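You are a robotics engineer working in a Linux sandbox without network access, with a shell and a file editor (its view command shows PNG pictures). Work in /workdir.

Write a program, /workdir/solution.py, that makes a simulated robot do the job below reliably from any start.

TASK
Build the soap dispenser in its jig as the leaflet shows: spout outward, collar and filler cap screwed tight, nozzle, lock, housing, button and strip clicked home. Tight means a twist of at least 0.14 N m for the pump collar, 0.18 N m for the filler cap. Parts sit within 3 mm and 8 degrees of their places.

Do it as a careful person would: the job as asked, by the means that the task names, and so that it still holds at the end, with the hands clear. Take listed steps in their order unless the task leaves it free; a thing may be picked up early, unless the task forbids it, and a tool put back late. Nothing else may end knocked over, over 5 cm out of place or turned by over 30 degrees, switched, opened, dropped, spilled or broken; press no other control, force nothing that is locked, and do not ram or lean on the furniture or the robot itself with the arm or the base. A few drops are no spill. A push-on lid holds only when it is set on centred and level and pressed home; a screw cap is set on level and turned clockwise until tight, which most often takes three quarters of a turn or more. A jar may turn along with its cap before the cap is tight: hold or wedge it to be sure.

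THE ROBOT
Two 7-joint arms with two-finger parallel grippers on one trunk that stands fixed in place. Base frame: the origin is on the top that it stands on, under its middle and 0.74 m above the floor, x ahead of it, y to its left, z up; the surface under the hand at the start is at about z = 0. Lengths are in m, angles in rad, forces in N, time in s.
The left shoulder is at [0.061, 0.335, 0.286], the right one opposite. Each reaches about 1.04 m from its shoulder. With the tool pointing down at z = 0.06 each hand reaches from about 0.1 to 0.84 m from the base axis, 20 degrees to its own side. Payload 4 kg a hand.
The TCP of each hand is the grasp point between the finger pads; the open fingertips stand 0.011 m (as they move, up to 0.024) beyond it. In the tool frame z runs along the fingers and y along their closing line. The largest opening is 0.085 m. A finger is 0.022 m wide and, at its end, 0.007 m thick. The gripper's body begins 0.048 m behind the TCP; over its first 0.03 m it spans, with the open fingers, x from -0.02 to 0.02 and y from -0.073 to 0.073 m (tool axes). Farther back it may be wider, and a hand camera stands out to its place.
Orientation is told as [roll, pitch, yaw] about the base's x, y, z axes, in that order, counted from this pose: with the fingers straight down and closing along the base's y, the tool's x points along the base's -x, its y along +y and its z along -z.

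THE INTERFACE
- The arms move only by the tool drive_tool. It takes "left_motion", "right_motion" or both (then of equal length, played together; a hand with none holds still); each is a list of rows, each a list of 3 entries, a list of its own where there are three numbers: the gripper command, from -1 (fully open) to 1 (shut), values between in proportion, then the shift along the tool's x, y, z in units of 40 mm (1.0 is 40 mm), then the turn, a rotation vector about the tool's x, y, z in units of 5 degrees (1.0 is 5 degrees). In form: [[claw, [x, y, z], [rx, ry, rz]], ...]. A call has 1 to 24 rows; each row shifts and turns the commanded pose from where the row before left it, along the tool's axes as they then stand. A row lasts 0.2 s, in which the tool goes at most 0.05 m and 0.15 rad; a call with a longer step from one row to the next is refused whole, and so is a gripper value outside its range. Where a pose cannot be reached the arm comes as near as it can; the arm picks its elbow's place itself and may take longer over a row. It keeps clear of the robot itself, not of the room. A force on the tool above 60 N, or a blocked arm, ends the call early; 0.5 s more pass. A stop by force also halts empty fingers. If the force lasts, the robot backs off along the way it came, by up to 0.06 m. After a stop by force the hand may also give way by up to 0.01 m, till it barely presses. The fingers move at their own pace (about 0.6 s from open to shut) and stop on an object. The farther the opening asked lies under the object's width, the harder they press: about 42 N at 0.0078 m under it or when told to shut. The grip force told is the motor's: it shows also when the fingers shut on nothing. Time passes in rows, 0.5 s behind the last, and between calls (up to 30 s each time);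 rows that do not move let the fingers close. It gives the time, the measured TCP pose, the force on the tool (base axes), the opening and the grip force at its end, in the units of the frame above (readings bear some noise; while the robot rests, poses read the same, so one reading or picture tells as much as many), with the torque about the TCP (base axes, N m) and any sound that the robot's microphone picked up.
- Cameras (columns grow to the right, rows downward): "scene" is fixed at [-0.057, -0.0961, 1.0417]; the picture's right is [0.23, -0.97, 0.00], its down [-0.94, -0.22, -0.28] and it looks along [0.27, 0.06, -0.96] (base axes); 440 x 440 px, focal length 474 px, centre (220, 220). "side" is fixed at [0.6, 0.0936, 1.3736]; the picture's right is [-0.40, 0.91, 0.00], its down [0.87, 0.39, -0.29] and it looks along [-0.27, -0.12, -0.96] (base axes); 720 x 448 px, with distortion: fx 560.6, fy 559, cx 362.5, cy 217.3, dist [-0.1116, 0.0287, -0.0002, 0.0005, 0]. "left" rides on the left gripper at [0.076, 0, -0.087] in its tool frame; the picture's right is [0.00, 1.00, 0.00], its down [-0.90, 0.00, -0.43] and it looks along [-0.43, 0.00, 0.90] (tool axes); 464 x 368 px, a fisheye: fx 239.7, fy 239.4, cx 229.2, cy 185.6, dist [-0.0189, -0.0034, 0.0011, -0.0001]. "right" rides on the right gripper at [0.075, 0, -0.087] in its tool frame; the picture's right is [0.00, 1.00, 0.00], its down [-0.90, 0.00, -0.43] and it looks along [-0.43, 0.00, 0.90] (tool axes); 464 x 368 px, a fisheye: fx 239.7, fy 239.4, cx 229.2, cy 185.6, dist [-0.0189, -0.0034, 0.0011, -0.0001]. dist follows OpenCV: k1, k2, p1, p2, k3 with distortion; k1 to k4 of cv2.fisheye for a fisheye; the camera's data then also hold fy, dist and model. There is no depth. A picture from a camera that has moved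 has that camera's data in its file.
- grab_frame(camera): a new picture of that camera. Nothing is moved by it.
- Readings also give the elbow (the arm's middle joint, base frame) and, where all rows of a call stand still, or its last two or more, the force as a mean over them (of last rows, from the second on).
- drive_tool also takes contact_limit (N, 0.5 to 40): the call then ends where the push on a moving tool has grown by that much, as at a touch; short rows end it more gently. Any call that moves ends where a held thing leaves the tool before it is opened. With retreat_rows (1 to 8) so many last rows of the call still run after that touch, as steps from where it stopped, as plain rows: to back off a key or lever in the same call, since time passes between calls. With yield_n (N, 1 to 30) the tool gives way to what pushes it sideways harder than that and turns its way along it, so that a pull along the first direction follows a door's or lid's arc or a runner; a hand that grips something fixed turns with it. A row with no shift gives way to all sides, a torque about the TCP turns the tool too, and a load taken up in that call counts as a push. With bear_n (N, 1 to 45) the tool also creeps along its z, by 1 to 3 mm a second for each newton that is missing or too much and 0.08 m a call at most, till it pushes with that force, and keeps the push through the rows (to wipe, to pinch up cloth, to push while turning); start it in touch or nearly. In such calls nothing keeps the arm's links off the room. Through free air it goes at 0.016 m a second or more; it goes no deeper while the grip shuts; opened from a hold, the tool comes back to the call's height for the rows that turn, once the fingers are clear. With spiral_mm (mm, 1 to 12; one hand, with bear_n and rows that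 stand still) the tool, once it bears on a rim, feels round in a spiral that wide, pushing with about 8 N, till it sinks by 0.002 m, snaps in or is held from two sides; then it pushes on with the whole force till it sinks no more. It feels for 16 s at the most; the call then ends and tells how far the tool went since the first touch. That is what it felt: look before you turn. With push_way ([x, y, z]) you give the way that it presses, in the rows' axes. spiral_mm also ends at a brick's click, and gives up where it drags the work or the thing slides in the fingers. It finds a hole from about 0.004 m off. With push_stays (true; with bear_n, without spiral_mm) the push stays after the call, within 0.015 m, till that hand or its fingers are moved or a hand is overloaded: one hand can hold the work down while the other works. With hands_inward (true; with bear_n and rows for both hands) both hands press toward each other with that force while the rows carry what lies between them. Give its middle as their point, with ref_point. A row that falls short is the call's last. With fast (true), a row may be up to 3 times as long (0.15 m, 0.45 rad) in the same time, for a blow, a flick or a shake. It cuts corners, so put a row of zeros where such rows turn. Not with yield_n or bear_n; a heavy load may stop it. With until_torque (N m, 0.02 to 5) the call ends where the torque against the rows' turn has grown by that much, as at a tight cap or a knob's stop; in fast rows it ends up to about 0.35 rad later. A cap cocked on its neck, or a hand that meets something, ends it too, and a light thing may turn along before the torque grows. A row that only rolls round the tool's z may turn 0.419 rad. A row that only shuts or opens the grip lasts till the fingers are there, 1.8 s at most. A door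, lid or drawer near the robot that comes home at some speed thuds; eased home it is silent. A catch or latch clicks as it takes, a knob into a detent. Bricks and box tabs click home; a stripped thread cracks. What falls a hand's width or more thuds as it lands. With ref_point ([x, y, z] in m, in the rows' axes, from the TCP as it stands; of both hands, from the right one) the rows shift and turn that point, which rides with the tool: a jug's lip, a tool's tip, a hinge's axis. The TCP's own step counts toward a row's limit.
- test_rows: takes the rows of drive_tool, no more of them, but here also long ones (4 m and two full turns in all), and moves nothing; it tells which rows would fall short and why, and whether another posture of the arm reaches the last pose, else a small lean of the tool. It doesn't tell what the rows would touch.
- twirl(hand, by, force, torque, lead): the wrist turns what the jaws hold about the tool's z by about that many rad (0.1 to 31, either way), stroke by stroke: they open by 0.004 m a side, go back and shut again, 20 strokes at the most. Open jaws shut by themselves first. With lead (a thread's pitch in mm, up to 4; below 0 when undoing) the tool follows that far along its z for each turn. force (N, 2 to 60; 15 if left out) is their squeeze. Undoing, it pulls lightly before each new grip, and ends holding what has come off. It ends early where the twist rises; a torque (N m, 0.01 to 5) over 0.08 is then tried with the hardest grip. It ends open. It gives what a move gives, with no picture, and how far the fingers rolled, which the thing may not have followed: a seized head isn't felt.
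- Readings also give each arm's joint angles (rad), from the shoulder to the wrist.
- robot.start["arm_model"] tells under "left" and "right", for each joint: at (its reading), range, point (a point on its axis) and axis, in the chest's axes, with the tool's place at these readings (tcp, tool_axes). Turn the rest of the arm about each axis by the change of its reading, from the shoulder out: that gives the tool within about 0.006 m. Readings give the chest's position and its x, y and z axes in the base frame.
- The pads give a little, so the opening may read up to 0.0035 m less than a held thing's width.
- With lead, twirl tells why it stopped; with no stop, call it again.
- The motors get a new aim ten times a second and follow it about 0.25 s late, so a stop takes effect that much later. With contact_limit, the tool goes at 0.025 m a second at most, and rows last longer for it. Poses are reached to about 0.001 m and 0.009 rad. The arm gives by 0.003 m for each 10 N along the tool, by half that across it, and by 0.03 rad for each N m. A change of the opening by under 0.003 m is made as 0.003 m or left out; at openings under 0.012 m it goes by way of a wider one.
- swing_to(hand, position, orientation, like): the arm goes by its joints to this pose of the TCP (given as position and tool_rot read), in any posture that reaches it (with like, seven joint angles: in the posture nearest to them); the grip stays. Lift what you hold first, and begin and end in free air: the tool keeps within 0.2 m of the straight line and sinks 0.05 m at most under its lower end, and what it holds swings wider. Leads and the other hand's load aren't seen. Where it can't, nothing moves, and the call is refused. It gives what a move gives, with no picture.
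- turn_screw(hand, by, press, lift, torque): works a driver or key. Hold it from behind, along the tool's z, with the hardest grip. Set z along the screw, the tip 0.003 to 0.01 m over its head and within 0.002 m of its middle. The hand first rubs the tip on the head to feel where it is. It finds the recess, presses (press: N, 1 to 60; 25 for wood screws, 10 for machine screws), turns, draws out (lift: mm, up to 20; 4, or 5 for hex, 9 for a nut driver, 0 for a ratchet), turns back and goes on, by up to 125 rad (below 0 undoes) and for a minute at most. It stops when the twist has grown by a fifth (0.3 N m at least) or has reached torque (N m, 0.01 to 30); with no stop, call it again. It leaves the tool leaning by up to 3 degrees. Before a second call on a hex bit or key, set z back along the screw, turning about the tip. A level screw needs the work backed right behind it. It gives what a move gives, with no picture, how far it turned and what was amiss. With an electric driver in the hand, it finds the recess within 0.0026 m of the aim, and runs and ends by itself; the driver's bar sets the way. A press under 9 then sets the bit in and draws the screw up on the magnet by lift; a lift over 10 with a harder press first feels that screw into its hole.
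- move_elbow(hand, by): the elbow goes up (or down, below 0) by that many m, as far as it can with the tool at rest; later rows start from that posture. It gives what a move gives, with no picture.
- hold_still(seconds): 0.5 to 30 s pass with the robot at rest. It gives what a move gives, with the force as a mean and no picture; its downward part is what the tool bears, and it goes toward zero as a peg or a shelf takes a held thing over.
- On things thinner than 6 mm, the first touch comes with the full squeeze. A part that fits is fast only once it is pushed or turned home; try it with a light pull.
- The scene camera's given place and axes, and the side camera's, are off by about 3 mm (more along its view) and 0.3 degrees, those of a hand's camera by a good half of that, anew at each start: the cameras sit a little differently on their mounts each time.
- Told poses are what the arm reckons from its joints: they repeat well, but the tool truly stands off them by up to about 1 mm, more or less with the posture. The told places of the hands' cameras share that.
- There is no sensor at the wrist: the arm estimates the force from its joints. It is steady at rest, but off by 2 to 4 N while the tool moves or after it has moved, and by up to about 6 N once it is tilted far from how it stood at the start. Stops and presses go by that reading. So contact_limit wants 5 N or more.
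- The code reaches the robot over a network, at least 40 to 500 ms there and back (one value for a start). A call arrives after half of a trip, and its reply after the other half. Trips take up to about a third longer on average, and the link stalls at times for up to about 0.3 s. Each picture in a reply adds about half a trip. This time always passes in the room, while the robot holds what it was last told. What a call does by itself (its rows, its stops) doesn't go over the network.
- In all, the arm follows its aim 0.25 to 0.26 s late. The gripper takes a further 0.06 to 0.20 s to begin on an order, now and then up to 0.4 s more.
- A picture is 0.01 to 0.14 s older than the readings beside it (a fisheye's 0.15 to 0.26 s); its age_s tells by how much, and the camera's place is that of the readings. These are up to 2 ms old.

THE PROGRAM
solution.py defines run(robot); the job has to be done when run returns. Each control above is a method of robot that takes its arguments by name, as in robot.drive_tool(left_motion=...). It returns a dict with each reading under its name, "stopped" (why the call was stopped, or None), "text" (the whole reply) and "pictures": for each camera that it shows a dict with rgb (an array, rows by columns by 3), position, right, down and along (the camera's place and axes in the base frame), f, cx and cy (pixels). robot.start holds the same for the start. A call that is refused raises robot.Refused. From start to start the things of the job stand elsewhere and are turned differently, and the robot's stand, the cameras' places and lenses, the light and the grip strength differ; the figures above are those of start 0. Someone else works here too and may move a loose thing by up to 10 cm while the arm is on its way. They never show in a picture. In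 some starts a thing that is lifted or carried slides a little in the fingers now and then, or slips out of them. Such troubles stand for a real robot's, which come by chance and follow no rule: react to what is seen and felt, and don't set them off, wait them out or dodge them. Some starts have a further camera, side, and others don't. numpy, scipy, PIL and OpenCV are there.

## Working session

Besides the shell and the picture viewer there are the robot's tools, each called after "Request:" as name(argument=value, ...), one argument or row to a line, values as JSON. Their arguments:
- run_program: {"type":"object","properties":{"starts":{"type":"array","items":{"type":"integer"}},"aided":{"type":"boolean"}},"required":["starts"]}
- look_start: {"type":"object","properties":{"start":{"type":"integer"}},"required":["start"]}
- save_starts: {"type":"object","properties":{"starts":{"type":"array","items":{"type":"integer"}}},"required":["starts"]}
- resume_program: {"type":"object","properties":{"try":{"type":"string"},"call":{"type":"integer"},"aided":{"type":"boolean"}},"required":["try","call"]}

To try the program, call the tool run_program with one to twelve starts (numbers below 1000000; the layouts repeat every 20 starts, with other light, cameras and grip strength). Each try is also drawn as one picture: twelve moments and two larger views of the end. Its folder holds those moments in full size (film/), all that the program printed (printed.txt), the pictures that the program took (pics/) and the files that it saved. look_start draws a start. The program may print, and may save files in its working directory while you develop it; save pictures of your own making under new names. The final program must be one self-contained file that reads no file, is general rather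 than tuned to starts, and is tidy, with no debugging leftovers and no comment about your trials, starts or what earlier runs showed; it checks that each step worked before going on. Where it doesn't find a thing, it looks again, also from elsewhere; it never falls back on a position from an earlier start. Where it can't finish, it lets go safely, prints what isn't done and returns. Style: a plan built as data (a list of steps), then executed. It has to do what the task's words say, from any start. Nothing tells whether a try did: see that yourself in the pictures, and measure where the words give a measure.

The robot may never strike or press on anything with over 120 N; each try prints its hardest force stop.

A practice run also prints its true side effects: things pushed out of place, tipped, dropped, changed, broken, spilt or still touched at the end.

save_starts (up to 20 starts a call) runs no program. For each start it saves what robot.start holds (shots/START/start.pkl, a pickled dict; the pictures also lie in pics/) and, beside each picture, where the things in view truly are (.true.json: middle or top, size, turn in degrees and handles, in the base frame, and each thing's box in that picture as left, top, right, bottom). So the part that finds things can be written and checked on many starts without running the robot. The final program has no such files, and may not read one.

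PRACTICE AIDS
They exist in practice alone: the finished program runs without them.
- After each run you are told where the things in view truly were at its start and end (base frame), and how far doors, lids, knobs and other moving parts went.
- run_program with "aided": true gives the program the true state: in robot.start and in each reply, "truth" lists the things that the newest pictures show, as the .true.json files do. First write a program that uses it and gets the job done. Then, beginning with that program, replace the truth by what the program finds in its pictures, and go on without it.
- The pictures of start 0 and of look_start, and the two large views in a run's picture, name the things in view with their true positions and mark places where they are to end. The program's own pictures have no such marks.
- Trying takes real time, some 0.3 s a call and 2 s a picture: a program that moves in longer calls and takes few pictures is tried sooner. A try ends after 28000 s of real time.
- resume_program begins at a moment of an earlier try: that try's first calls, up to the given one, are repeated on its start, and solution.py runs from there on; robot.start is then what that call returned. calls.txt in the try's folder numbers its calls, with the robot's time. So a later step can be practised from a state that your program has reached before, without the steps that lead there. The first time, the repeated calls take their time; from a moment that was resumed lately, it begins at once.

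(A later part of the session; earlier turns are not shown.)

Request:
run_program(
  starts=[612,613,614,615,616,617,618,619,620,621,622,623],
)

```text
start 612: the program ran to its end; ended at 1928 s after 936 calls; force stops 0; side effects: none; picture: runs/034_start612/film.png
truly, at the start (base frame, m): pump body middle [0.269, 0.224, 0.02], turned 152.0 degrees; check valve middle [0.469, 0.233, 0.011], turned -11.0 degrees; pump spring middle [0.27, 0.076, 0.011], turned 114.0 degrees; blue piston middle [0.459, 0.156, 0.02], turned -76.0 degrees; tank seal middle [0.175, 0.165, 0.005], turned 164.0 degrees; soap tank middle [0.13, 0.05, 0.028], turned 8.0 degrees; filler sieve middle [0.345, -0.214, 0.011], turned -92.0 degrees; pump collar middle [0.351, 0.355, 0.007], turned -72.0 degrees; soap nozzle middle [0.3, 0.362, 0.006], turned -174.0 degrees; lock barrel middle [0.492, -0.151, 0.009], turned 36.0 degrees; pump housing middle [0.432, 0.444, 0.024], turned 73.0 degrees; push button middle [0.205, 0.412, 0.008], turned -91.0 degrees; filler cap middle [0.177, 0.304, 0.009], turned -143.0 degrees; front strip middle [0.123, -0.113, 0.006], turned 106.0 degrees; leaflet middle [0.631, 0.15, 0.133], turned -89.0 degrees; pressure gauge middle [0.396, -0.31, 0.026], turned -90.0 degrees
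truly, at the end (base frame, m): pump body middle [0.365, 0.2, 0.034], turned -180.0 degrees; check valve middle [0.366, 0.2, 0.029], turned -11.0 degrees; pump spring middle [0.366, 0.2, 0.033], turned 121.0 degrees; blue piston middle [0.366, 0.2, 0.063], turned -75.0 degrees; tank seal middle [0.366, 0.14, 0.019], turned 163.0 degrees; soap tank middle [0.366, 0.098, 0.052], turned -89.0 degrees; filler sieve middle [0.367, 0.057, 0.077], turned -89.0 degrees; pump collar middle [0.365, 0.2, 0.05], turned -71.0 degrees; soap nozzle middle [0.366, 0.249, 0.027], turned -92.0 degrees; lock barrel middle [0.366, 0.018, 0.03], turned 76.0 degrees; pump housing middle [0.366, 0.201, 0.038], turned 90.0 degrees; push button middle [0.366, 0.2, 0.08], turned -77.0 degrees; filler cap middle [0.366, 0.057, 0.081], turned 72.0 degrees; front strip middle [0.366, 0.121, 0.07], turned 90.0 degrees; pressure gauge middle [0.396, -0.31, 0.026], turned -90.0 degrees; leaflet middle [0.64, -0.59, 0.133], turned -90.0 degrees
lock barrel: the fingers did not close on it as expected
pump collar: the fingers did not close on it as expected
The dispenser is built.

start 613: the program ran to its end; ended at 1674 s after 908 calls; force stops 0; side effects: none; picture: runs/034_start613/film.png
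truly, at the start (base frame, m): pump body middle [0.239, 0.164, 0.02], turned 34.0 degrees; check valve middle [0.137, 0.164, 0.011], turned 49.0 degrees; pump spring middle [0.337, -0.104, 0.011], turned -84.0 degrees; blue piston middle [0.513, 0.172, 0.02], turned 167.0 degrees; tank seal middle [0.297, 0.019, 0.005], turned -69.0 degrees; soap tank middle [0.54, -0.042, 0.028], turned 90.0 degrees; filler sieve middle [0.262, 0.072, 0.011], turned 43.0 degrees; pump collar middle [0.3, 0.139, 0.007], turned 167.0 degrees; soap nozzle middle [0.388, 0.274, 0.006], turned -26.0 degrees; lock barrel middle [0.349, 0.019, 0.009], turned 80.0 degrees; pump housing middle [0.329, 0.376, 0.024], turned 116.0 degrees; push button middle [0.167, 0.337, 0.008], turned -77.0 degrees; filler cap middle [0.569, -0.19, 0.009], turned 84.0 degrees; front strip middle [0.169, -0.046, 0.006], turned -75.0 degrees; pressure gauge middle [0.446, -0.36, 0.026], turned -90.0 degrees; leaflet middle [0.688, 0.099, 0.133], turned -90.0 degrees
truly, at the end (base frame, m): pump body middle [0.415, 0.15, 0.034], turned 0.0 degrees; check valve middle [0.415, 0.15, 0.029], turned 42.0 degrees; pump spring middle [0.416, 0.15, 0.033], turned -98.0 degrees; blue piston middle [0.415, 0.15, 0.063], turned 163.0 degrees; tank seal middle [0.415, 0.09, 0.019], turned -66.0 degrees; soap tank middle [0.416, 0.047, 0.052], turned -90.0 degrees; filler sieve middle [0.415, 0.006, 0.077], turned 44.0 degrees; pump collar middle [0.415, 0.15, 0.05], turned 166.0 degrees; soap nozzle middle [0.415, 0.198, 0.027], turned -90.0 degrees; lock barrel middle [0.416, -0.033, 0.03], turned -14.0 degrees; pump housing middle [0.416, 0.15, 0.038], turned 90.0 degrees; push button middle [0.415, 0.15,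 0.08], turned -47.0 degrees; filler cap middle [0.416, 0.006, 0.081], turned -108.0 degrees; front strip middle [0.416, 0.069, 0.07], turned -90.0 degrees; pressure gauge middle [0.446, -0.36, 0.026], turned -90.0 degrees; hose tail middle [0.346, -0.393, 0.02], turned -90.0 degrees
tank seal: it slipped in the fingers
soap tank: it seems to have shifted in the fingers
The dispenser is built.

start 614: the program ran to its end; ended at 1673 s after 817 calls; force stops 0; side effects: none; picture: runs/034_start614/film.png
truly, at the start (base frame, m): pump body middle [0.202, -0.036, 0.02], turned -8.0 degrees; check valve middle [0.264, 0.028, 0.011], turned 33.0 degrees; pump spring middle [0.507, 0.027, 0.011], turned 81.0 degrees; blue piston middle [0.319, 0.167, 0.02], turned -69.0 degrees; tank seal middle [0.275, -0.139, 0.005], turned -95.0 degrees; soap tank middle [0.445, -0.201, 0.028], turned -8.0 degrees; filler sieve middle [0.529, 0.111, 0.011], turned -70.0 degrees; pump collar middle [0.343, 0.078, 0.007], turned 59.0 degrees; soap nozzle middle [0.551, 0.447, 0.006], turned 105.0 degrees; lock barrel middle [0.428, 0.291, 0.009], turned 71.0 degrees; pump housing middle [0.515, 0.336, 0.024], turned -107.0 degrees; push button middle [0.146, 0.319, 0.008], turned 75.0 degrees; filler cap middle [0.527, -0.112, 0.009], turned -33.0 degrees; front strip middle [0.293, -0.031, 0.006], turned -9.0 degrees; back plate middle [0.416, 0.08, 0.024], turned -90.0 degrees; leaflet middle [0.69, 0.08, 0.133], turned -90.0 degrees
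truly, at the end (base frame, m): pump body middle [0.415, 0.15, 0.034], turned 0.0 degrees; check valve middle [0.416, 0.15, 0.029], turned 53.0 degrees; pump spring middle [0.415, 0.151, 0.033], turned 86.0 degrees; blue piston middle [0.416, 0.15, 0.063], turned -68.0 degrees; tank seal middle [0.416, 0.091, 0.019], turned -93.0 degrees; soap tank middle [0.416, 0.048, 0.052], turned -90.0 degrees; filler sieve middle [0.416, 0.007, 0.077], turned -69.0 degrees; pump collar middle [0.415, 0.15, 0.05], turned 149.0 degrees; soap nozzle middle [0.415, 0.199, 0.027], turned -90.0 degrees; lock barrel middle [0.416, -0.033, 0.03], turned 57.0 degrees; pump housing middle [0.416, 0.151, 0.038], turned -89.0 degrees; push button middle [0.416, 0.15, 0.08], turned 120.0 degrees; filler cap middle [0.416, 0.007, 0.081], turned 134.0 degrees; front strip middle [0.416, 0.07, 0.07], turned -90.0 degrees; pressure gauge middle [0.446, -0.36, 0.026], turned -90.0 degrees; hose tail middle [0.346, -0.393, 0.02], turned -90.0 degrees
The dispenser is built.

start 615: the program ran to its end; ended at 1947 s after 1000 calls; force stops 0; side effects: none; picture: runs/034_start615/film.png
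truly, at the start (base frame, m): pump body middle [0.481, 0.056, 0.02], turned 55.0 degrees; check valve middle [0.397, 0.283, 0.011], turned 143.0 degrees; pump spring middle [0.256, 0.274, 0.011], turned -100.0 degrees; blue piston middle [0.459, 0.184, 0.02], turned -61.0 degrees; tank seal middle [0.289, -0.164, 0.005], turned 153.0 degrees; soap tank middle [0.454, -0.137, 0.028], turned 101.0 degrees; filler sieve middle [0.154, -0.128, 0.011], turned 60.0 degrees; pump collar middle [0.494, 0.247, 0.007], turned -160.0 degrees; soap nozzle middle [0.316, 0.293, 0.006], turned -121.0 degrees; lock barrel middle [0.191, -0.206, 0.009], turned -140.0 degrees; pump housing middle [0.154, -0.006, 0.024], turned -117.0 degrees; push button middle [0.317, 0.48, 0.008], turned -59.0 degrees; filler cap middle [0.552, -0.262, 0.009], turned -52.0 degrees; front strip middle [0.283, -0.099, 0.006], turned -4.0 degrees; back plate middle [0.366, 0.08, 0.024], turned -90.0 degrees; pressure gauge middle [0.396, -0.36, 0.026], turned -90.0 degrees
truly, at the end (base frame, m): pump body middle [0.366, 0.15, 0.034], turned 90.0 degrees; check valve middle [0.366, 0.15, 0.029], turned 143.0 degrees; pump spring middle [0.366, 0.151, 0.033], turned -96.0 degrees; blue piston middle [0.366, 0.15, 0.063], turned -66.0 degrees; tank seal middle [0.366, 0.091, 0.019], turned 156.0 degrees; soap tank middle [0.366, 0.048, 0.052], turned -90.0 degrees; filler sieve middle [0.366, 0.007, 0.077], turned 43.0 degrees; pump collar middle [0.366, 0.15, 0.05], turned -160.0 degrees; soap nozzle middle [0.365, 0.199, 0.028], turned -89.0 degrees; lock barrel middle [0.367, -0.033, 0.03], turned -88.0 degrees; pump housing middle [0.366, 0.151, 0.038], turned -180.0 degrees; push button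 middle [0.366, 0.15, 0.08], turned -58.0 degrees; filler cap middle [0.366, 0.007, 0.081], turned 110.0 degrees; front strip middle [0.366, 0.07, 0.07], turned -90.0 degrees; pressure gauge middle [0.396, -0.36, 0.026], turned -90.0 degrees; leaflet middle [0.64, -0.64, 0.133], turned -90.0 degrees
pump body: it seems to have shifted in the fingers
soap tank: it slipped in the fingers
soap tank: it does not go into its seat
The dispenser is built.

start 616: the program ran to its end; ended at 2153 s after 1073 calls; force stops 0; side effects: none; picture: runs/034_start616/film.png
truly, at the start (base frame, m): pump body middle [0.484, 0.346, 0.02], turned 143.0 degrees; check valve middle [0.392, 0.178, 0.011], turned 71.0 degrees; pump spring middle [0.299, 0.084, 0.011], turned 178.0 degrees; blue piston middle [0.186, 0.028, 0.02], turned 28.0 degrees; tank seal middle [0.327, -0.195, 0.005], turned -82.0 degrees; soap tank middle [0.38, -0.359, 0.028], turned -165.0 degrees; filler sieve middle [0.293, -0.137, 0.011], turned 108.0 degrees; pump collar middle [0.399, 0.245, 0.007], turned 74.0 degrees; soap nozzle middle [0.508, 0.093, 0.006], turned -58.0 degrees; lock barrel middle [0.553, -0.022, 0.009], turned -112.0 degrees; pump housing middle [0.529, 0.259, 0.024], turned 38.0 degrees; push button middle [0.204, 0.215, 0.008], turned -97.0 degrees; filler cap middle [0.55, -0.282, 0.009], turned 147.0 degrees; front strip middle [0.432, -0.272, 0.006], turned -172.0 degrees; back plate middle [0.416, -0.02, 0.024], turned -90.0 degrees; leaflet middle [0.698, 0.01, 0.133], turned -91.0 degrees
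truly, at the end (base frame, m): pump body middle [0.415, 0.051, 0.034], turned 90.0 degrees; check valve middle [0.416, 0.05, 0.029], turned 74.0 degrees; pump spring middle [0.415, 0.051, 0.033], turned 177.0 degrees; blue piston middle [0.416, 0.051, 0.063], turned -132.0 degrees; tank seal middle [0.416, -0.009, 0.019], turned -90.0 degrees; soap tank middle [0.416, -0.052, 0.052], turned -90.0 degrees; filler sieve middle [0.416, -0.093, 0.077], turned 109.0 degrees; pump collar middle [0.415, 0.051, 0.05], turned 74.0 degrees; soap nozzle middle [0.415, 0.099, 0.027], turned -89.0 degrees; lock barrel middle [0.416, -0.133, 0.03], turned -103.0 degrees; pump housing middle [0.416, 0.05, 0.038], turned 0.0 degrees; push button middle [0.416, 0.051, 0.08], turned -98.0 degrees; filler cap middle [0.416, -0.093, 0.081], turned -45.0 degrees; front strip middle [0.416, -0.029, 0.07], turned -90.0 degrees; pressure gauge middle [0.446, -0.46, 0.026], turned -90.0 degrees; hose tail middle [0.346, -0.435, 0.02], turned -90.0 degrees
blue piston: it slipped in the fingers
blue piston: it slipped in the fingers
soap tank: it seems to have shifted in the fingers
soap tank: it slipped in the fingers
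The dispenser is built.

start 617: the program ran to its end; ended at 2308 s after 1176 calls; force stops 0; side effects: none; picture: runs/034_start617/film.png
truly, at the start (base frame, m): pump body middle [0.514, 0.116, 0.02], turned -7.0 degrees; check valve middle [0.37, 0.472, 0.011], turned 94.0 degrees; pump spring middle [0.538, 0.032, 0.011], turned 162.0 degrees; blue piston middle [0.479, 0.329, 0.02], turned 38.0 degrees; tank seal middle [0.304, 0.057, 0.005], turned 12.0 degrees; soap tank middle [0.321, -0.168, 0.028], turned -106.0 degrees; filler sieve middle [0.194, -0.088, 0.011], turned -91.0 degrees; pump collar middle [0.274, 0.354, 0.007], turned 90.0 degrees; soap nozzle middle [0.596, 0.379, 0.006], turned -179.0 degrees; lock barrel middle [0.524, -0.14, 0.009], turned 39.0 degrees; pump housing middle [0.293, 0.214, 0.024], turned -29.0 degrees; push button middle [0.314, 0.418, 0.008], turned 165.0 degrees; filler cap middle [0.448, -0.26, 0.009], turned -117.0 degrees; front strip middle [0.526, -0.051, 0.006], turned 81.0 degrees; back plate middle [0.416, 0.08, 0.024], turned -90.0 degrees; pressure gauge middle [0.446, -0.36, 0.026], turned -90.0 degrees
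truly, at the end (base frame, m): pump body middle [0.417, 0.149, 0.034], turned 0.0 degrees; check valve middle [0.417, 0.149, 0.029], turned 101.0 degrees; pump spring middle [0.417, 0.149, 0.033], turned 160.0 degrees; blue piston middle [0.417, 0.149, 0.063], turned 38.0 degrees; tank seal middle [0.416, 0.089, 0.019], turned 15.0 degrees; soap tank middle [0.321, -0.168, 0.028], turned -106.0 degrees; filler sieve middle [0.194, -0.088, 0.011], turned -91.0 degrees; pump collar middle [0.274, 0.354, 0.007], turned 90.0 degrees; soap nozzle middle [0.417, 0.198, 0.027], turned -90.0 degrees; lock barrel middle [0.417, -0.034, 0.03], turned 176.0 degrees; pump housing middle [0.293, 0.214, 0.024], turned -29.0 degrees; push button middle [0.314, 0.418, 0.008], turned 165.0 degrees; filler cap middle [0.448, -0.26, 0.009], turned -117.0 degrees; front strip middle [0.527, -0.051, 0.006], turned 79.0 degrees; pressure gauge middle [0.446, -0.36, 0.026], turned -90.0 degrees; hose tail middle [0.346, -0.393, 0.02], turned -90.0 degrees
lock barrel: it slipped in the fingers
pump collar: there is no clear way for the right hand
pump collar: there is no clear way for the right hand
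pump collar: there is no clear way for the right hand
pump collar: there is no clear way for the right hand
pump collar: there is no clear way for the right hand
pump collar: there is no clear way for the right hand
pump collar: there is no clear way for the right hand
pump collar: there is no clear way for the right hand
pump collar: there is no clear way for the right hand
pump collar: there is no clear way for the right hand
pump collar: there is no clear way for the right hand
pump collar: there is no clear way for the right hand
pump collar: there is no clear way for the right hand
pump collar: there is no clear way for the right hand
pump collar: there is no clear way for the right hand
Not done: pump collar, pump housing, push button, soap tank, front strip, filler sieve, filler cap

start 618: the program ran to its end; ended at 1532 s after 869 calls; force stops 0; side effects: none; picture: runs/034_start618/film.png
truly, at the start (base frame, m): pump body middle [0.306, 0.286, 0.02], turned -110.0 degrees; check valve middle [0.481, -0.001, 0.011], turned 130.0 degrees; pump spring middle [0.354, 0.336, 0.011], turned -2.0 degrees; blue piston middle [0.462, 0.203, 0.02], turned 175.0 degrees; tank seal middle [0.153, -0.068, 0.005], turned -175.0 degrees; soap tank middle [0.487, -0.277, 0.028], turned -101.0 degrees; filler sieve middle [0.483, 0.098, 0.011], turned -90.0 degrees; pump collar middle [0.253, 0.215, 0.007], turned 91.0 degrees; soap nozzle middle [0.395, 0.231, 0.006], turned -176.0 degrees; lock barrel middle [0.258, -0.067, 0.009], turned -112.0 degrees; pump housing middle [0.494, 0.34, 0.024], turned -171.0 degrees; push button middle [0.19, -0.009, 0.008], turned 147.0 degrees; filler cap middle [0.174, -0.221, 0.009], turned -47.0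 degrees; front strip middle [0.484, -0.133, 0.006], turned -34.0 degrees; back plate middle [0.366, 0.03, 0.024], turned -90.0 degrees; leaflet middle [0.642, 0.058, 0.133], turned -89.0 degrees
truly, at the end (base frame, m): pump body middle [0.365, 0.1, 0.034], turned -90.0 degrees; check valve middle [0.365, 0.1, 0.029], turned 120.0 degrees; pump spring middle [0.365, 0.1, 0.033], turned -7.0 degrees; blue piston middle [0.366, 0.1, 0.063], turned 167.0 degrees; tank seal middle [0.366, 0.04, 0.019], turned -96.0 degrees; soap tank middle [0.366, -0.003, 0.052], turned -89.0 degrees; filler sieve middle [0.367, -0.044, 0.077], turned -90.0 degrees; pump collar middle [0.365, 0.1, 0.05], turned 91.0 degrees; soap nozzle middle [0.365, 0.149, 0.027], turned -90.0 degrees; lock barrel middle [0.367, -0.083, 0.03], turned -110.0 degrees; pump housing middle [0.366, 0.1, 0.038], turned -180.0 degrees; push button middle [0.366, 0.1, 0.08], turned 147.0 degrees; filler cap middle [0.367, -0.043, 0.081], turned 107.0 degrees; front strip middle [0.366, 0.02, 0.07], turned -89.0 degrees; pressure gauge middle [0.396, -0.41, 0.026], turned -90.0 degrees
tank seal: it slipped in the fingers
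pump collar: the fingers did not close on it as expected
The dispenser is built.

start 619: the program ran to its end; ended at 1914 s after 901 calls; force stops 0; side effects: none; picture: runs/034_start619/film.png
truly, at the start (base frame, m): pump body middle [0.512, 0.031, 0.02], turned -46.0 degrees; check valve middle [0.283, 0.285, 0.011], turned 27.0 degrees; pump spring middle [0.545, -0.079, 0.011], turned 170.0 degrees; blue piston middle [0.331, -0.036, 0.02], turned -50.0 degrees; tank seal middle [0.413, 0.186, 0.005], turned 74.0 degrees; soap tank middle [0.524, -0.366, 0.028], turned -24.0 degrees; filler sieve middle [0.219, -0.209, 0.011], turned -157.0 degrees; pump collar middle [0.237, -0.003, 0.007], turned 51.0 degrees; soap nozzle middle [0.271, 0.168, 0.006], turned -51.0 degrees; lock barrel middle [0.523, -0.135, 0.009], turned -135.0 degrees; pump housing middle [0.435, 0.342, 0.024], turned 95.0 degrees; push button middle [0.511, 0.32, 0.008], turned -22.0 degrees; filler cap middle [0.274, -0.278, 0.009], turned -30.0 degrees; front strip middle [0.488, -0.239, 0.006], turned -18.0 degrees; pressure gauge middle [0.446, -0.46, 0.026], turned -90.0 degrees; leaflet middle [0.695, -0.018, 0.133], turned -89.0 degrees
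truly, at the end (base frame, m): pump body middle [0.416, 0.051, 0.034], turned 0.0 degrees; check valve middle [0.416, 0.051, 0.029], turned 31.0 degrees; pump spring middle [0.416, 0.05, 0.033], turned 161.0 degrees; blue piston middle [0.416, 0.051, 0.063], turned -52.0 degrees; tank seal middle [0.416, -0.009, 0.019], turned 75.0 degrees; soap tank middle [0.416, -0.052, 0.052], turned -89.0 degrees; filler sieve middle [0.417, -0.093, 0.077], turned -160.0 degrees; pump collar middle [0.416, 0.051, 0.05], turned 53.0 degrees; soap nozzle middle [0.415, 0.099, 0.027], turned -90.0 degrees; lock barrel middle [0.417, -0.132, 0.03], turned -105.0 degrees; pump housing middle [0.416, 0.051, 0.038], turned 90.0 degrees; push button middle [0.416, 0.051, 0.08], turned -22.0 degrees; filler cap middle [0.417, -0.093, 0.081], turned 139.0 degrees; front strip middle [0.416, -0.029, 0.07], turned -89.0 degrees; pressure gauge middle [0.446, -0.46, 0.026], turned -90.0 degrees; hose tail middle [0.346, -0.435, 0.02], turned -90.0 degrees
check valve: it slipped in the fingers
pump housing: it slipped in the fingers
The dispenser is built.

start 620: the program ran to its end; ended at 1858 s after 901 calls; force stops 0; side effects: none; picture: runs/034_start620/film.png
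truly, at the start (base frame, m): pump body middle [0.218, -0.02, 0.02], turned -31.0 degrees; check valve middle [0.219, 0.149, 0.011], turned -120.0 degrees; pump spring middle [0.464, 0.053, 0.011], turned -167.0 degrees; blue piston middle [0.46, 0.148, 0.02], turned 69.0 degrees; tank seal middle [0.286, -0.347, 0.005], turned -14.0 degrees; soap tank middle [0.394, -0.316, 0.028], turned 88.0 degrees; filler sieve middle [0.135, -0.109, 0.011], turned 161.0 degrees; pump collar middle [0.242, 0.051, 0.007], turned -132.0 degrees; soap nozzle middle [0.371, 0.204, 0.006], turned 105.0 degrees; lock barrel middle [0.311, 0.231, 0.009], turned 124.0 degrees; pump housing middle [0.303, 0.305, 0.024], turned -139.0 degrees; push button middle [0.521, 0.17, 0.008], turned -31.0 degrees; filler cap middle [0.292, -0.29, 0.009], turned 78.0 degrees; front strip middle [0.194, -0.316, 0.006], turned -49.0 degrees; back plate middle [0.366, -0.07, 0.024], turned -90.0 degrees; leaflet middle [0.641, -0.152, 0.133], turned -90.0 degrees
truly, at the end (base frame, m): pump body middle [0.365, 0.001, 0.034], turned 0.0 degrees; check valve middle [0.366, 0.0, 0.029], turned -126.0 degrees; pump spring middle [0.366, 0.0, 0.033], turned -166.0 degrees; blue piston middle [0.366, 0.0, 0.063], turned 68.0 degrees; tank seal middle [0.366, -0.059, 0.019], turned -14.0 degrees; soap tank middle [0.366, -0.102, 0.052], turned -89.0 degrees; filler sieve middle [0.366, -0.142, 0.077], turned 162.0 degrees; pump collar middle [0.365, 0.001, 0.05], turned -131.0 degrees; lock barrel middle [0.367, -0.182, 0.031], turned 108.0 degrees; pump housing middle [0.366, 0.001, 0.038], turned -180.0 degrees; push button middle [0.366, 0.0, 0.08], turned -30.0 degrees; filler cap middle [0.366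, -0.143, 0.081], turned -115.0 degrees; front strip middle [0.366, -0.079, 0.07], turned -90.0 degrees; pressure gauge middle [0.396, -0.51, 0.026], turned -90.0 degrees
pump spring: it slipped in the fingers
The dispenser is built.

start 621: the program ran to its end; ended at 2380 s after 1318 calls; force stops 0; side effects: none; picture: runs/034_start621/film.png
truly, at the start (base frame, m): pump body middle [0.266, 0.341, 0.02], turned -52.0 degrees; check valve middle [0.257, -0.079, 0.011], turned 90.0 degrees; pump spring middle [0.308, 0.055, 0.011], turned -13.0 degrees; blue piston middle [0.29, 0.27, 0.02], turned 24.0 degrees; tank seal middle [0.515, -0.363, 0.005], turned -66.0 degrees; soap tank middle [0.485, -0.258, 0.028], turned 171.0 degrees; filler sieve middle [0.342, -0.227, 0.011], turned -23.0 degrees; pump collar middle [0.519, 0.023, 0.007], turned -77.0 degrees; soap nozzle middle [0.323, 0.318, 0.006], turned 168.0 degrees; lock barrel middle [0.279, -0.187, 0.009], turned -111.0 degrees; pump housing middle [0.498, 0.236, 0.024], turned -99.0 degrees; push button middle [0.546, 0.106, 0.008], turned -172.0 degrees; filler cap middle [0.276, -0.017, 0.009], turned 2.0 degrees; front strip middle [0.526, -0.082, 0.006], turned 133.0 degrees; back plate middle [0.416, -0.02, 0.024], turned -90.0 degrees; leaflet middle [0.691, 0.007, 0.133], turned -92.0 degrees
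truly, at the end (base frame, m): pump body middle [0.416, 0.05, 0.034], turned -90.0 degrees; check valve middle [0.416, 0.05, 0.029], turned 101.0 degrees; pump spring middle [0.416, 0.05, 0.033], turned -54.0 degrees; blue piston middle [0.416, 0.05, 0.063], turned 73.0 degrees; tank seal middle [0.416, -0.009, 0.019], turned -65.0 degrees; soap tank middle [0.416, -0.052, 0.052], turned -90.0 degrees; filler sieve middle [0.416, -0.093, 0.077], turned -18.0 degrees; pump collar middle [0.416, 0.05, 0.05], turned -76.0 degrees; soap nozzle middle [0.415, 0.099, 0.027], turned -90.0 degrees; lock barrel middle [0.417, -0.133, 0.03], turned 57.0 degrees; pump housing middle [0.416, 0.051, 0.038], turned -90.0 degrees; push button middle [0.416, 0.05, 0.08], turned 143.0 degrees; filler cap middle [0.416, -0.093, 0.081], turned 169.0 degrees; front strip middle [0.416, -0.03, 0.07], turned 90.0 degrees; pressure gauge middle [0.446, -0.46, 0.026], turned -90.0 degrees; hose tail middle [0.346, -0.435, 0.02], turned -90.0 degrees
pump spring: it seems to have shifted in the fingers
blue piston: it slipped in the fingers
pump housing: it seems to have shifted in the fingers
front strip: it seems to have shifted in the fingers
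front strip: it does not go into its seat
The dispenser is built.

start 622: the program ran to its end; ended at 2209 s after 1105 calls; force stops 0; side effects: none; picture: runs/034_start622/film.png
truly, at the start (base frame, m): pump body middle [0.094, 0.029, 0.02], turned -169.0 degrees; check valve middle [0.167, 0.164, 0.011], turned 108.0 degrees; pump spring middle [0.367, 0.208, 0.011], turned -35.0 degrees; blue piston middle [0.237, -0.165, 0.02], turned -79.0 degrees; tank seal middle [0.437, -0.21, 0.005], turned 117.0 degrees; soap tank middle [0.211, 0.02, 0.028], turned 39.0 degrees; filler sieve middle [0.173, -0.207, 0.011], turned 175.0 degrees; pump collar middle [0.19, 0.266, 0.007], turned 28.0 degrees; soap nozzle middle [0.211, 0.173, 0.006], turned 52.0 degrees; lock barrel middle [0.477, 0.011, 0.009], turned -55.0 degrees; pump housing middle [0.547, 0.26, 0.024], turned -55.0 degrees; push button middle [0.408, 0.339, 0.008], turned 80.0 degrees; filler cap middle [0.47, -0.101, 0.009], turned -88.0 degrees; front strip middle [0.403, -0.288, 0.006], turned -135.0 degrees; pressure gauge middle [0.396, -0.46, 0.026], turned -90.0 degrees; leaflet middle [0.64, -0.02, 0.133], turned -90.0 degrees
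truly, at the end (base frame, m): pump body middle [0.365, 0.05, 0.034], turned -180.0 degrees; check valve middle [0.366, 0.05, 0.029], turned 103.0 degrees; pump spring middle [0.366, 0.05, 0.033], turned -36.0 degrees; blue piston middle [0.365, 0.05, 0.063], turned -78.0 degrees; tank seal middle [0.366, -0.009, 0.019], turned 118.0 degrees; soap tank middle [0.366, -0.052, 0.052], turned -90.0 degrees; filler sieve middle [0.366, -0.092, 0.077], turned 130.0 degrees; pump collar middle [0.365, 0.05, 0.05], turned 56.0 degrees; soap nozzle middle [0.365, 0.099, 0.027], turned -91.0 degrees; lock barrel middle [0.366, -0.132, 0.031], turned -92.0 degrees; pump housing middle [0.366, 0.05, 0.038], turned -90.0 degrees; push button middle [0.365, 0.05, 0.08], turned 80.0 degrees; filler cap middle [0.366, -0.093, 0.081], turned 79.0 degrees; front strip middle [0.365, -0.029, 0.07], turned -90.0 degrees; pressure gauge middle [0.396, -0.46, 0.026], turned -90.0 degrees
soap nozzle: it slipped in the fingers
soap nozzle: it slipped in the fingers
soap tank: it slipped in the fingers
filler sieve: it slipped in the fingers
The dispenser is built.

start 623: the program ran to its end; ended at 1956 s after 982 calls; force stops 0; side effects: none; picture: runs/034_start623/film.png
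truly, at the start (base frame, m): pump body middle [0.273, 0.165, 0.02], turned -104.0 degrees; check valve middle [0.44, -0.106, 0.011], turned 67.0 degrees; pump spring middle [0.454, 0.125, 0.011], turned -45.0 degrees; blue piston middle [0.51, -0.103, 0.02], turned 27.0 degrees; tank seal middle [0.155, -0.24, 0.005], turned -44.0 degrees; soap tank middle [0.288, -0.34, 0.028], turned 55.0 degrees; filler sieve middle [0.188, -0.184, 0.011], turned 19.0 degrees; pump collar middle [0.278, 0.242, 0.007], turned 80.0 degrees; soap nozzle middle [0.497, 0.178, 0.006], turned -120.0 degrees; lock barrel middle [0.493, -0.193, 0.009], turned 156.0 degrees; pump housing middle [0.351, 0.164, 0.024], turned 70.0 degrees; push button middle [0.144, 0.252, 0.008], turned 91.0 degrees; filler cap middle [0.155, -0.077, 0.009], turned -167.0 degrees; front strip middle [0.398, -0.421, 0.006], turned -149.0 degrees; pressure gauge middle [0.396, -0.51, 0.026], turned -90.0 degrees; back plate middle [0.366, -0.07, 0.024], turned -90.0 degrees
truly, at the end (base frame, m): pump body middle [0.365, 0.001, 0.034], turned -180.0 degrees; check valve middle [0.365, 0.0, 0.029], turned 157.0 degrees; pump spring middle [0.366, 0.0, 0.033], turned -52.0 degrees; blue piston middle [0.365, 0.0, 0.063], turned 29.0 degrees; tank seal middle [0.366, -0.059, 0.019], turned 2.0 degrees; soap tank middle [0.366, -0.102, 0.052], turned -90.0 degrees; filler sieve middle [0.366, -0.143, 0.077], turned 18.0 degrees; pump collar middle [0.365, 0.001, 0.05], turned 80.0 degrees; soap nozzle middle [0.366, 0.049, 0.027], turned -91.0 degrees; lock barrel middle [0.367, -0.182, 0.031], turned 24.0 degrees; pump housing middle [0.366, 0.001, 0.038], turned 90.0 degrees; push button middle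 [0.365, 0.0, 0.08], turned 106.0 degrees; filler cap middle [0.366, -0.143, 0.081], turned -3.0 degrees; front strip middle [0.366, -0.079, 0.07], turned -90.0 degrees; pressure gauge middle [0.396, -0.51, 0.026], turned -90.0 degrees
lock barrel: the fingers did not close on it as expected
pump spring: it slipped in the fingers
filler cap: it slipped in the fingers
The dispenser is built.
```

```bash
cd /workdir; cat src/i_move.py; ls runs/034_start617; grep -n "" runs/034_start617/calls.txt | sed -n '560,640p' | cut -c1-200
```

```text
# ---------------------------------------------------------------- getting about

PARK = {hand: Pose((0.48, 0.41 * side, 0.43), pointing_down(side * np.pi / 2)) for hand, side in SIDES.items()}
HUB = {hand: Pose((0.27, 0.12 * side, 0.33), pointing_down(side * np.pi / 2)) for hand, side in SIDES.items()}
LEVELS = (0.06, 0.07, 0.085, 0.1, 0.115, 0.13, 0.15, 0.17, 0.2, 0.25, 0.31, 0.4)
HEADROOM, CARRY_HEIGHT = 0.06, 0.03
TRAVEL_GAP, BODY_GAP, LEAST_GAP = 0.014, 0.008, 0.0048
SWING_SAG = 0.04


@dataclass
class Load:
    """A held part with its pose in the tool frame and the width that the pads span."""
    part: Part
    pose: Pose
    width: float

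    @property
    def points(self):
        shape = self.part.shape
        return self.pose(np.vstack([shape.points, lattice(*zip(shape.low, shape.high), 0.02)]))


@dataclass
class Route:
    """The poses up, across and down, and the joint angles at the end of the way across."""
    up: list
    across: list
    down: list
    joints: np.ndarray


def straightened(pose, share):
    """The pose with the fingers straight down, moved that share of the way to under the wrist."""
    return Pose(pose.p - share * HAND * pose.R[:, 2] * [1, 1, 0], pointing_down(pose.yaw))


@dataclass
class Traveller:
    """A hand as it sets out: where it is, how far it is open and what it holds."""
    hand: str
    pose: Pose
    joints: np.ndarray
    opening: float
    load: Load = None

    @classmethod
    def of(cls, arm):
        return cls(arm.hand, arm.aim, arm.joints, arm.width, arm.load)

    @cached_property
    def outline(self):
        return np.vstack(hand_shape(round(self.opening, 3)) + ((self.load.points,) if self.load else ()))

    def fits(self, room, pose, margin=TRAVEL_GAP):
        """An empty hand passes over any loose part; a part is carried low, as far as the way is known to be clear."""
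        points = pose(self.outline)
        return points[:, 2].min() > (CARRY_HEIGHT if self.load else HEADROOM) and room.gap(points) > margin

    def climbs(self, room, pose, straight):
        """For each level, the poses by which the hand rises to it as far as it can and, if asked, gets straight.

        Where there is no room to get straight, it does so lower down.
        """
        way, high, lower = room.way_out(pose, self.opening), pose, None
        for level in LEVELS:
            higher = pose.moved(way * max(0.0, level - pose.p[2]))
            if room.posture(self.hand, [higher], joints=6) and room.hand_gaps(higher, self.opening)[1] > BODY_GAP:
                high = higher
            if not straight or pose.tilt > 170 * DEG:
                yield [high]
                continue
            tops = (straightened(high, share).at_least(level) for share in (0, 0.35, 0.7, 1))
            turns = [[high] + high.steps_to(top, 4) for top in tops]
            turns += [lower + [lower[-1].at_least(level)]] if lower else []
            turn = next((turn for turn in turns if room.posture(self.hand, turn[1:])
                         and all(self.fits(room, between, BODY_GAP) for between in turn[1:])), None)
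            lower = turn or lower
            yield turn

    def route(self, room, goal, swung):
        """The lowest clear route to a goal. A swing sags, and is made with the fingers straight down."""
        sag, swivel = SWING_SAG * swung, wrap(self.joints - inverse(self.hand, self.pose))
        for up, down in zip(self.climbs(room, self.pose, swung), self.climbs(room, goal, swung)):
            posture = up and down and room.posture(self.hand, down[::-1] + [goal])
            if not posture:
                continue
            start, end = up[-1], down[-1]
            joints = inverse(self.hand, start) + (swivel if len(up) == 1 else 0)
            if swung and min(inverse(self.hand, start)[5], posture[0][5]) < WRIST_BEND:
                continue
            across = joint_path(self.hand, start, end, joints, posture[0], 0.03 if self.load else 0.045)
            aloft = min(room.gap(pose.at_least(0.25)(self.outline)) for pose in (start, end))
            margin = np.clip(aloft - 0.002, LEAST_GAP, TRAVEL_GAP)
            limbs = (limb_points(self.hand, q) for q in np.linspace(joints, posture[0], 7)[2:])
            if (all(self.fits(room, pose.raised(-sag), margin) for pose in [start] + across)
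                    and all(room.gap(points) > 0.06 for points in limbs)):
                return Route(up, across, down[-2::-1] + [goal], posture[0])
        return None


class Mover:
    """Takes the hands from place to place; while one works, the other is parked."""

    def __init__(self, rig, bench):
        self.rig, self.bench = rig, bench
        self.trails = {hand: [] for hand in SIDES}

    def room(self, hand, but=None):
        other = other_hand(hand)
        return Room(self.bench.blocks(but) + arm_blocks(other, inverse(other, PARK[other])))

    def draw_in(self):
        """Brings both arms from any start to their parking places."""
        for hand, arm in self.rig.arms.items():
            shoulder = SHOULDER * [1, SIDES[hand], 0]
            high = arm.aim.at_least(0.38)
            arm.go(high, Pose(shoulder + 0.32 * unit(high.p * [1, 1, 0] - shoulder) + UP * high.p[2], high.R))
        for hand, arm in self.rig.arms.items():
            arm.swing(PARK[hand], inverse(hand, PARK[hand]))

    def parked(self, hand):
        return length(self.rig.arms[hand].aim.p - PARK[hand].p) < 0.02

    def park(self, hand):
        if not self.parked(hand):
            self.travel(self.rig.arms[hand], PARK[hand])

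    def take(self, hand):
        """The arm that is to work next."""
        self.park(other_hand(hand))
        return self.rig.arms[hand]

    def over(self, arm, pose, rise):
        """The pose that lies so much higher on the hand's way out."""
        return pose.moved(rise * self.room(arm.hand).way_out(pose, arm.width))

    def rise(self, arm, height):
        arm.go(self.over(arm, arm.aim, max(0.0, height)), step=0.01)

    def admits(self, arm, pose):
        """Whether a hand has room at a pose, and a way from there to the middle."""
        room = self.room(arm.hand)
        there = Traveller(arm.hand, pose, inverse(arm.hand, pose), arm.width, arm.load)
        return (room.posture(arm.hand, [pose]) and there.fits(room, pose, TRAVEL_GAP + 0.002)
                and any(there.route(room, HUB[arm.hand], swung) for swung in (True, False)))

    def reach(self, arm, goal):
        """Goes to a pose, if need be by way of the middle; false if there is no clear way."""
        return self.proceed(arm, goal) or (self.get_out(arm) and self.proceed(arm, goal))

    def get_out(self, arm):
        """Goes to the middle; from a tight corner, first back the way it came or with the wrist rolled another way."""
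        high, room, traveller = arm.aim.at_least(0.2), self.room(arm.hand), Traveller.of(arm)
        rolls = [Pose(high.p, rot_z(turn * DEG) @ high.R) for turn in (45, -45, 90, -90, 135, -135, 180)]
        stops = (stop for stop in self.trails[arm.hand][:-7:-1] + rolls if traveller.fits(room, stop, LEAST_GAP))
        while not self.proceed(arm, HUB[arm.hand]):
            if not any(self.proceed(arm, stop) for stop in stops):
                return False
        return True

    def travel(self, arm, goal):
        if not self.reach(arm, goal):
            raise Trouble(f"there is no clear way for the {arm.hand} hand")

    @staticmethod
    def suits_rows(arm, route):
        """Rows that turn the tool far let the elbow drift out, so such ways are gone by the joints."""
        change = abs(route.joints - arm.joints)
        gentle = arm.load and arm.aim.angle_to(route.down[-1]) < 0.8 and change[2] < 0.4 and change.max() < 1.8
        return (change.max() < 0.7 or gentle) and arm.in_reach(route.up + route.across + route.down)

    def proceed(self, arm, goal):
        """Up, across and down; false if there is no such way, or if the arm cannot follow it."""
        room, traveller = self.room(arm.hand), Traveller.of(arm)
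        route = traveller.route(room, goal, swung=False)
        swung = not (route and self.suits_rows(arm, route))
        if swung:
            route = traveller.route(room, goal, swung=True)
        if route is None:
            return False
        log('travel', arm.hand, 'swing' if swung else 'rows', len(route.up), len(route.across), len(route.down), 'z', route.up[-1].p[2], route.across[-1].p[2], goal.p, goal.yaw / DEG, 180 - goal.tilt / DEG, arm.joints, route.joints)
        self.trails[arm.hand].append(arm.aim)
        try:
            arm.go(*route.up, step=0.025)
        except OutOfReach:
            log('   NO WAY UP')
            if not (swung and arm.aim.tilt > 170 * DEG and traveller.fits(room, arm.aim.raised(-SWING_SAG))):
                return False
        try:
            if swung:
                arm.swing(route.across[-1], route.joints)
            else:
                arm.go(*route.across, step=0.049)
            arm.go(*route.down, step=0.025)
        except OutOfReach:
            log('   NO WAY')
            return False
        return True
calls.txt
film
film.png
pics
printed.txt
solution.py
560:560 947.7 s test_rows
561:561 948.5 s drive_tool
562:562 949.2 s test_rows
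563:563 949.9 s test_rows
564:564 950.5 s test_rows
565:565 951.4 s test_rows
566:566 952.3 s test_rows
567:567 953.0 s test_rows
568:568 953.7 s test_rows
569:569 957.5 s swing_to
570:570 969.1 s swing_to
571:571 970.2 s hold_still
572:572 970.2 s grab_frame
573:573 981.8 s swing_to
574:574 985.9 s swing_to
575:575 986.6 s test_rows
576:576 987.4 s test_rows
577:577 988.2 s test_rows
578:578 989.0 s test_rows
579:579 989.9 s test_rows
580:580 990.7 s test_rows
581:581 991.5 s test_rows
582:582 995.3 s swing_to
583:583 1000.8 s swing_to
584:584 1001.8 s hold_still
585:585 1001.9 s grab_frame
586:586 1007.5 s swing_to
587:587 1011.5 s swing_to
588:588 1012.4 s test_rows
589:589 1013.3 s test_rows
590:590 1014.2 s test_rows
591:591 1015.0 s test_rows
592:592 1015.6 s test_rows
593:593 1016.4 s test_rows
594:594 1017.0 s test_rows
595:595 1020.9 s swing_to
596:596 1025.0 s swing_to
597:597 1026.1 s hold_still
598:598 1026.1 s grab_frame
599:599 1030.9 s swing_to
600:600 1031.6 s drive_tool
601:601 1035.8 s swing_to
602:602 1037.4 s hold_still
603:603 1038.4 s hold_still
604:604 1039.2 s test_rows
605:605 1040.0 s drive_tool
606:606 1040.8 s test_rows
607:607 1041.6 s test_rows
608:608 1042.4 s test_rows
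609:609 1043.4 s test_rows
610:610 1044.5 s test_rows
611:611 1045.4 s test_rows
612:612 1046.2 s test_rows
613:613 1050.1 s swing_to
614:614 1061.7 s swing_to
615:615 1062.8 s hold_still
616:616 1062.8 s grab_frame
617:617 1074.5 s swing_to
618:618 1078.7 s swing_to
619:619 1079.6 s test_rows
620:620 1080.5 s test_rows
621:621 1081.5 s test_rows
622:622 1082.5 s test_rows
623:623 1083.5 s test_rows
624:624 1084.5 s test_rows
625:625 1085.4 s test_rows
626:626 1089.3 s swing_to
627:627 1094.8 s swing_to
628:628 1095.8 s hold_still
629:629 1095.9 s grab_frame
630:630 1101.5 s swing_to
631:631 1105.8 s swing_to
632:632 1106.9 s test_rows
633:633 1107.9 s test_rows
634:634 1108.8 s test_rows
635:635 1109.7 s test_rows
636:636 1110.6 s test_rows
637:637 1111.5 s test_rows
638:638 1112.3 s test_rows
639:639 1116.2 s swing_to
640:640 1120.4 s swing_to
```

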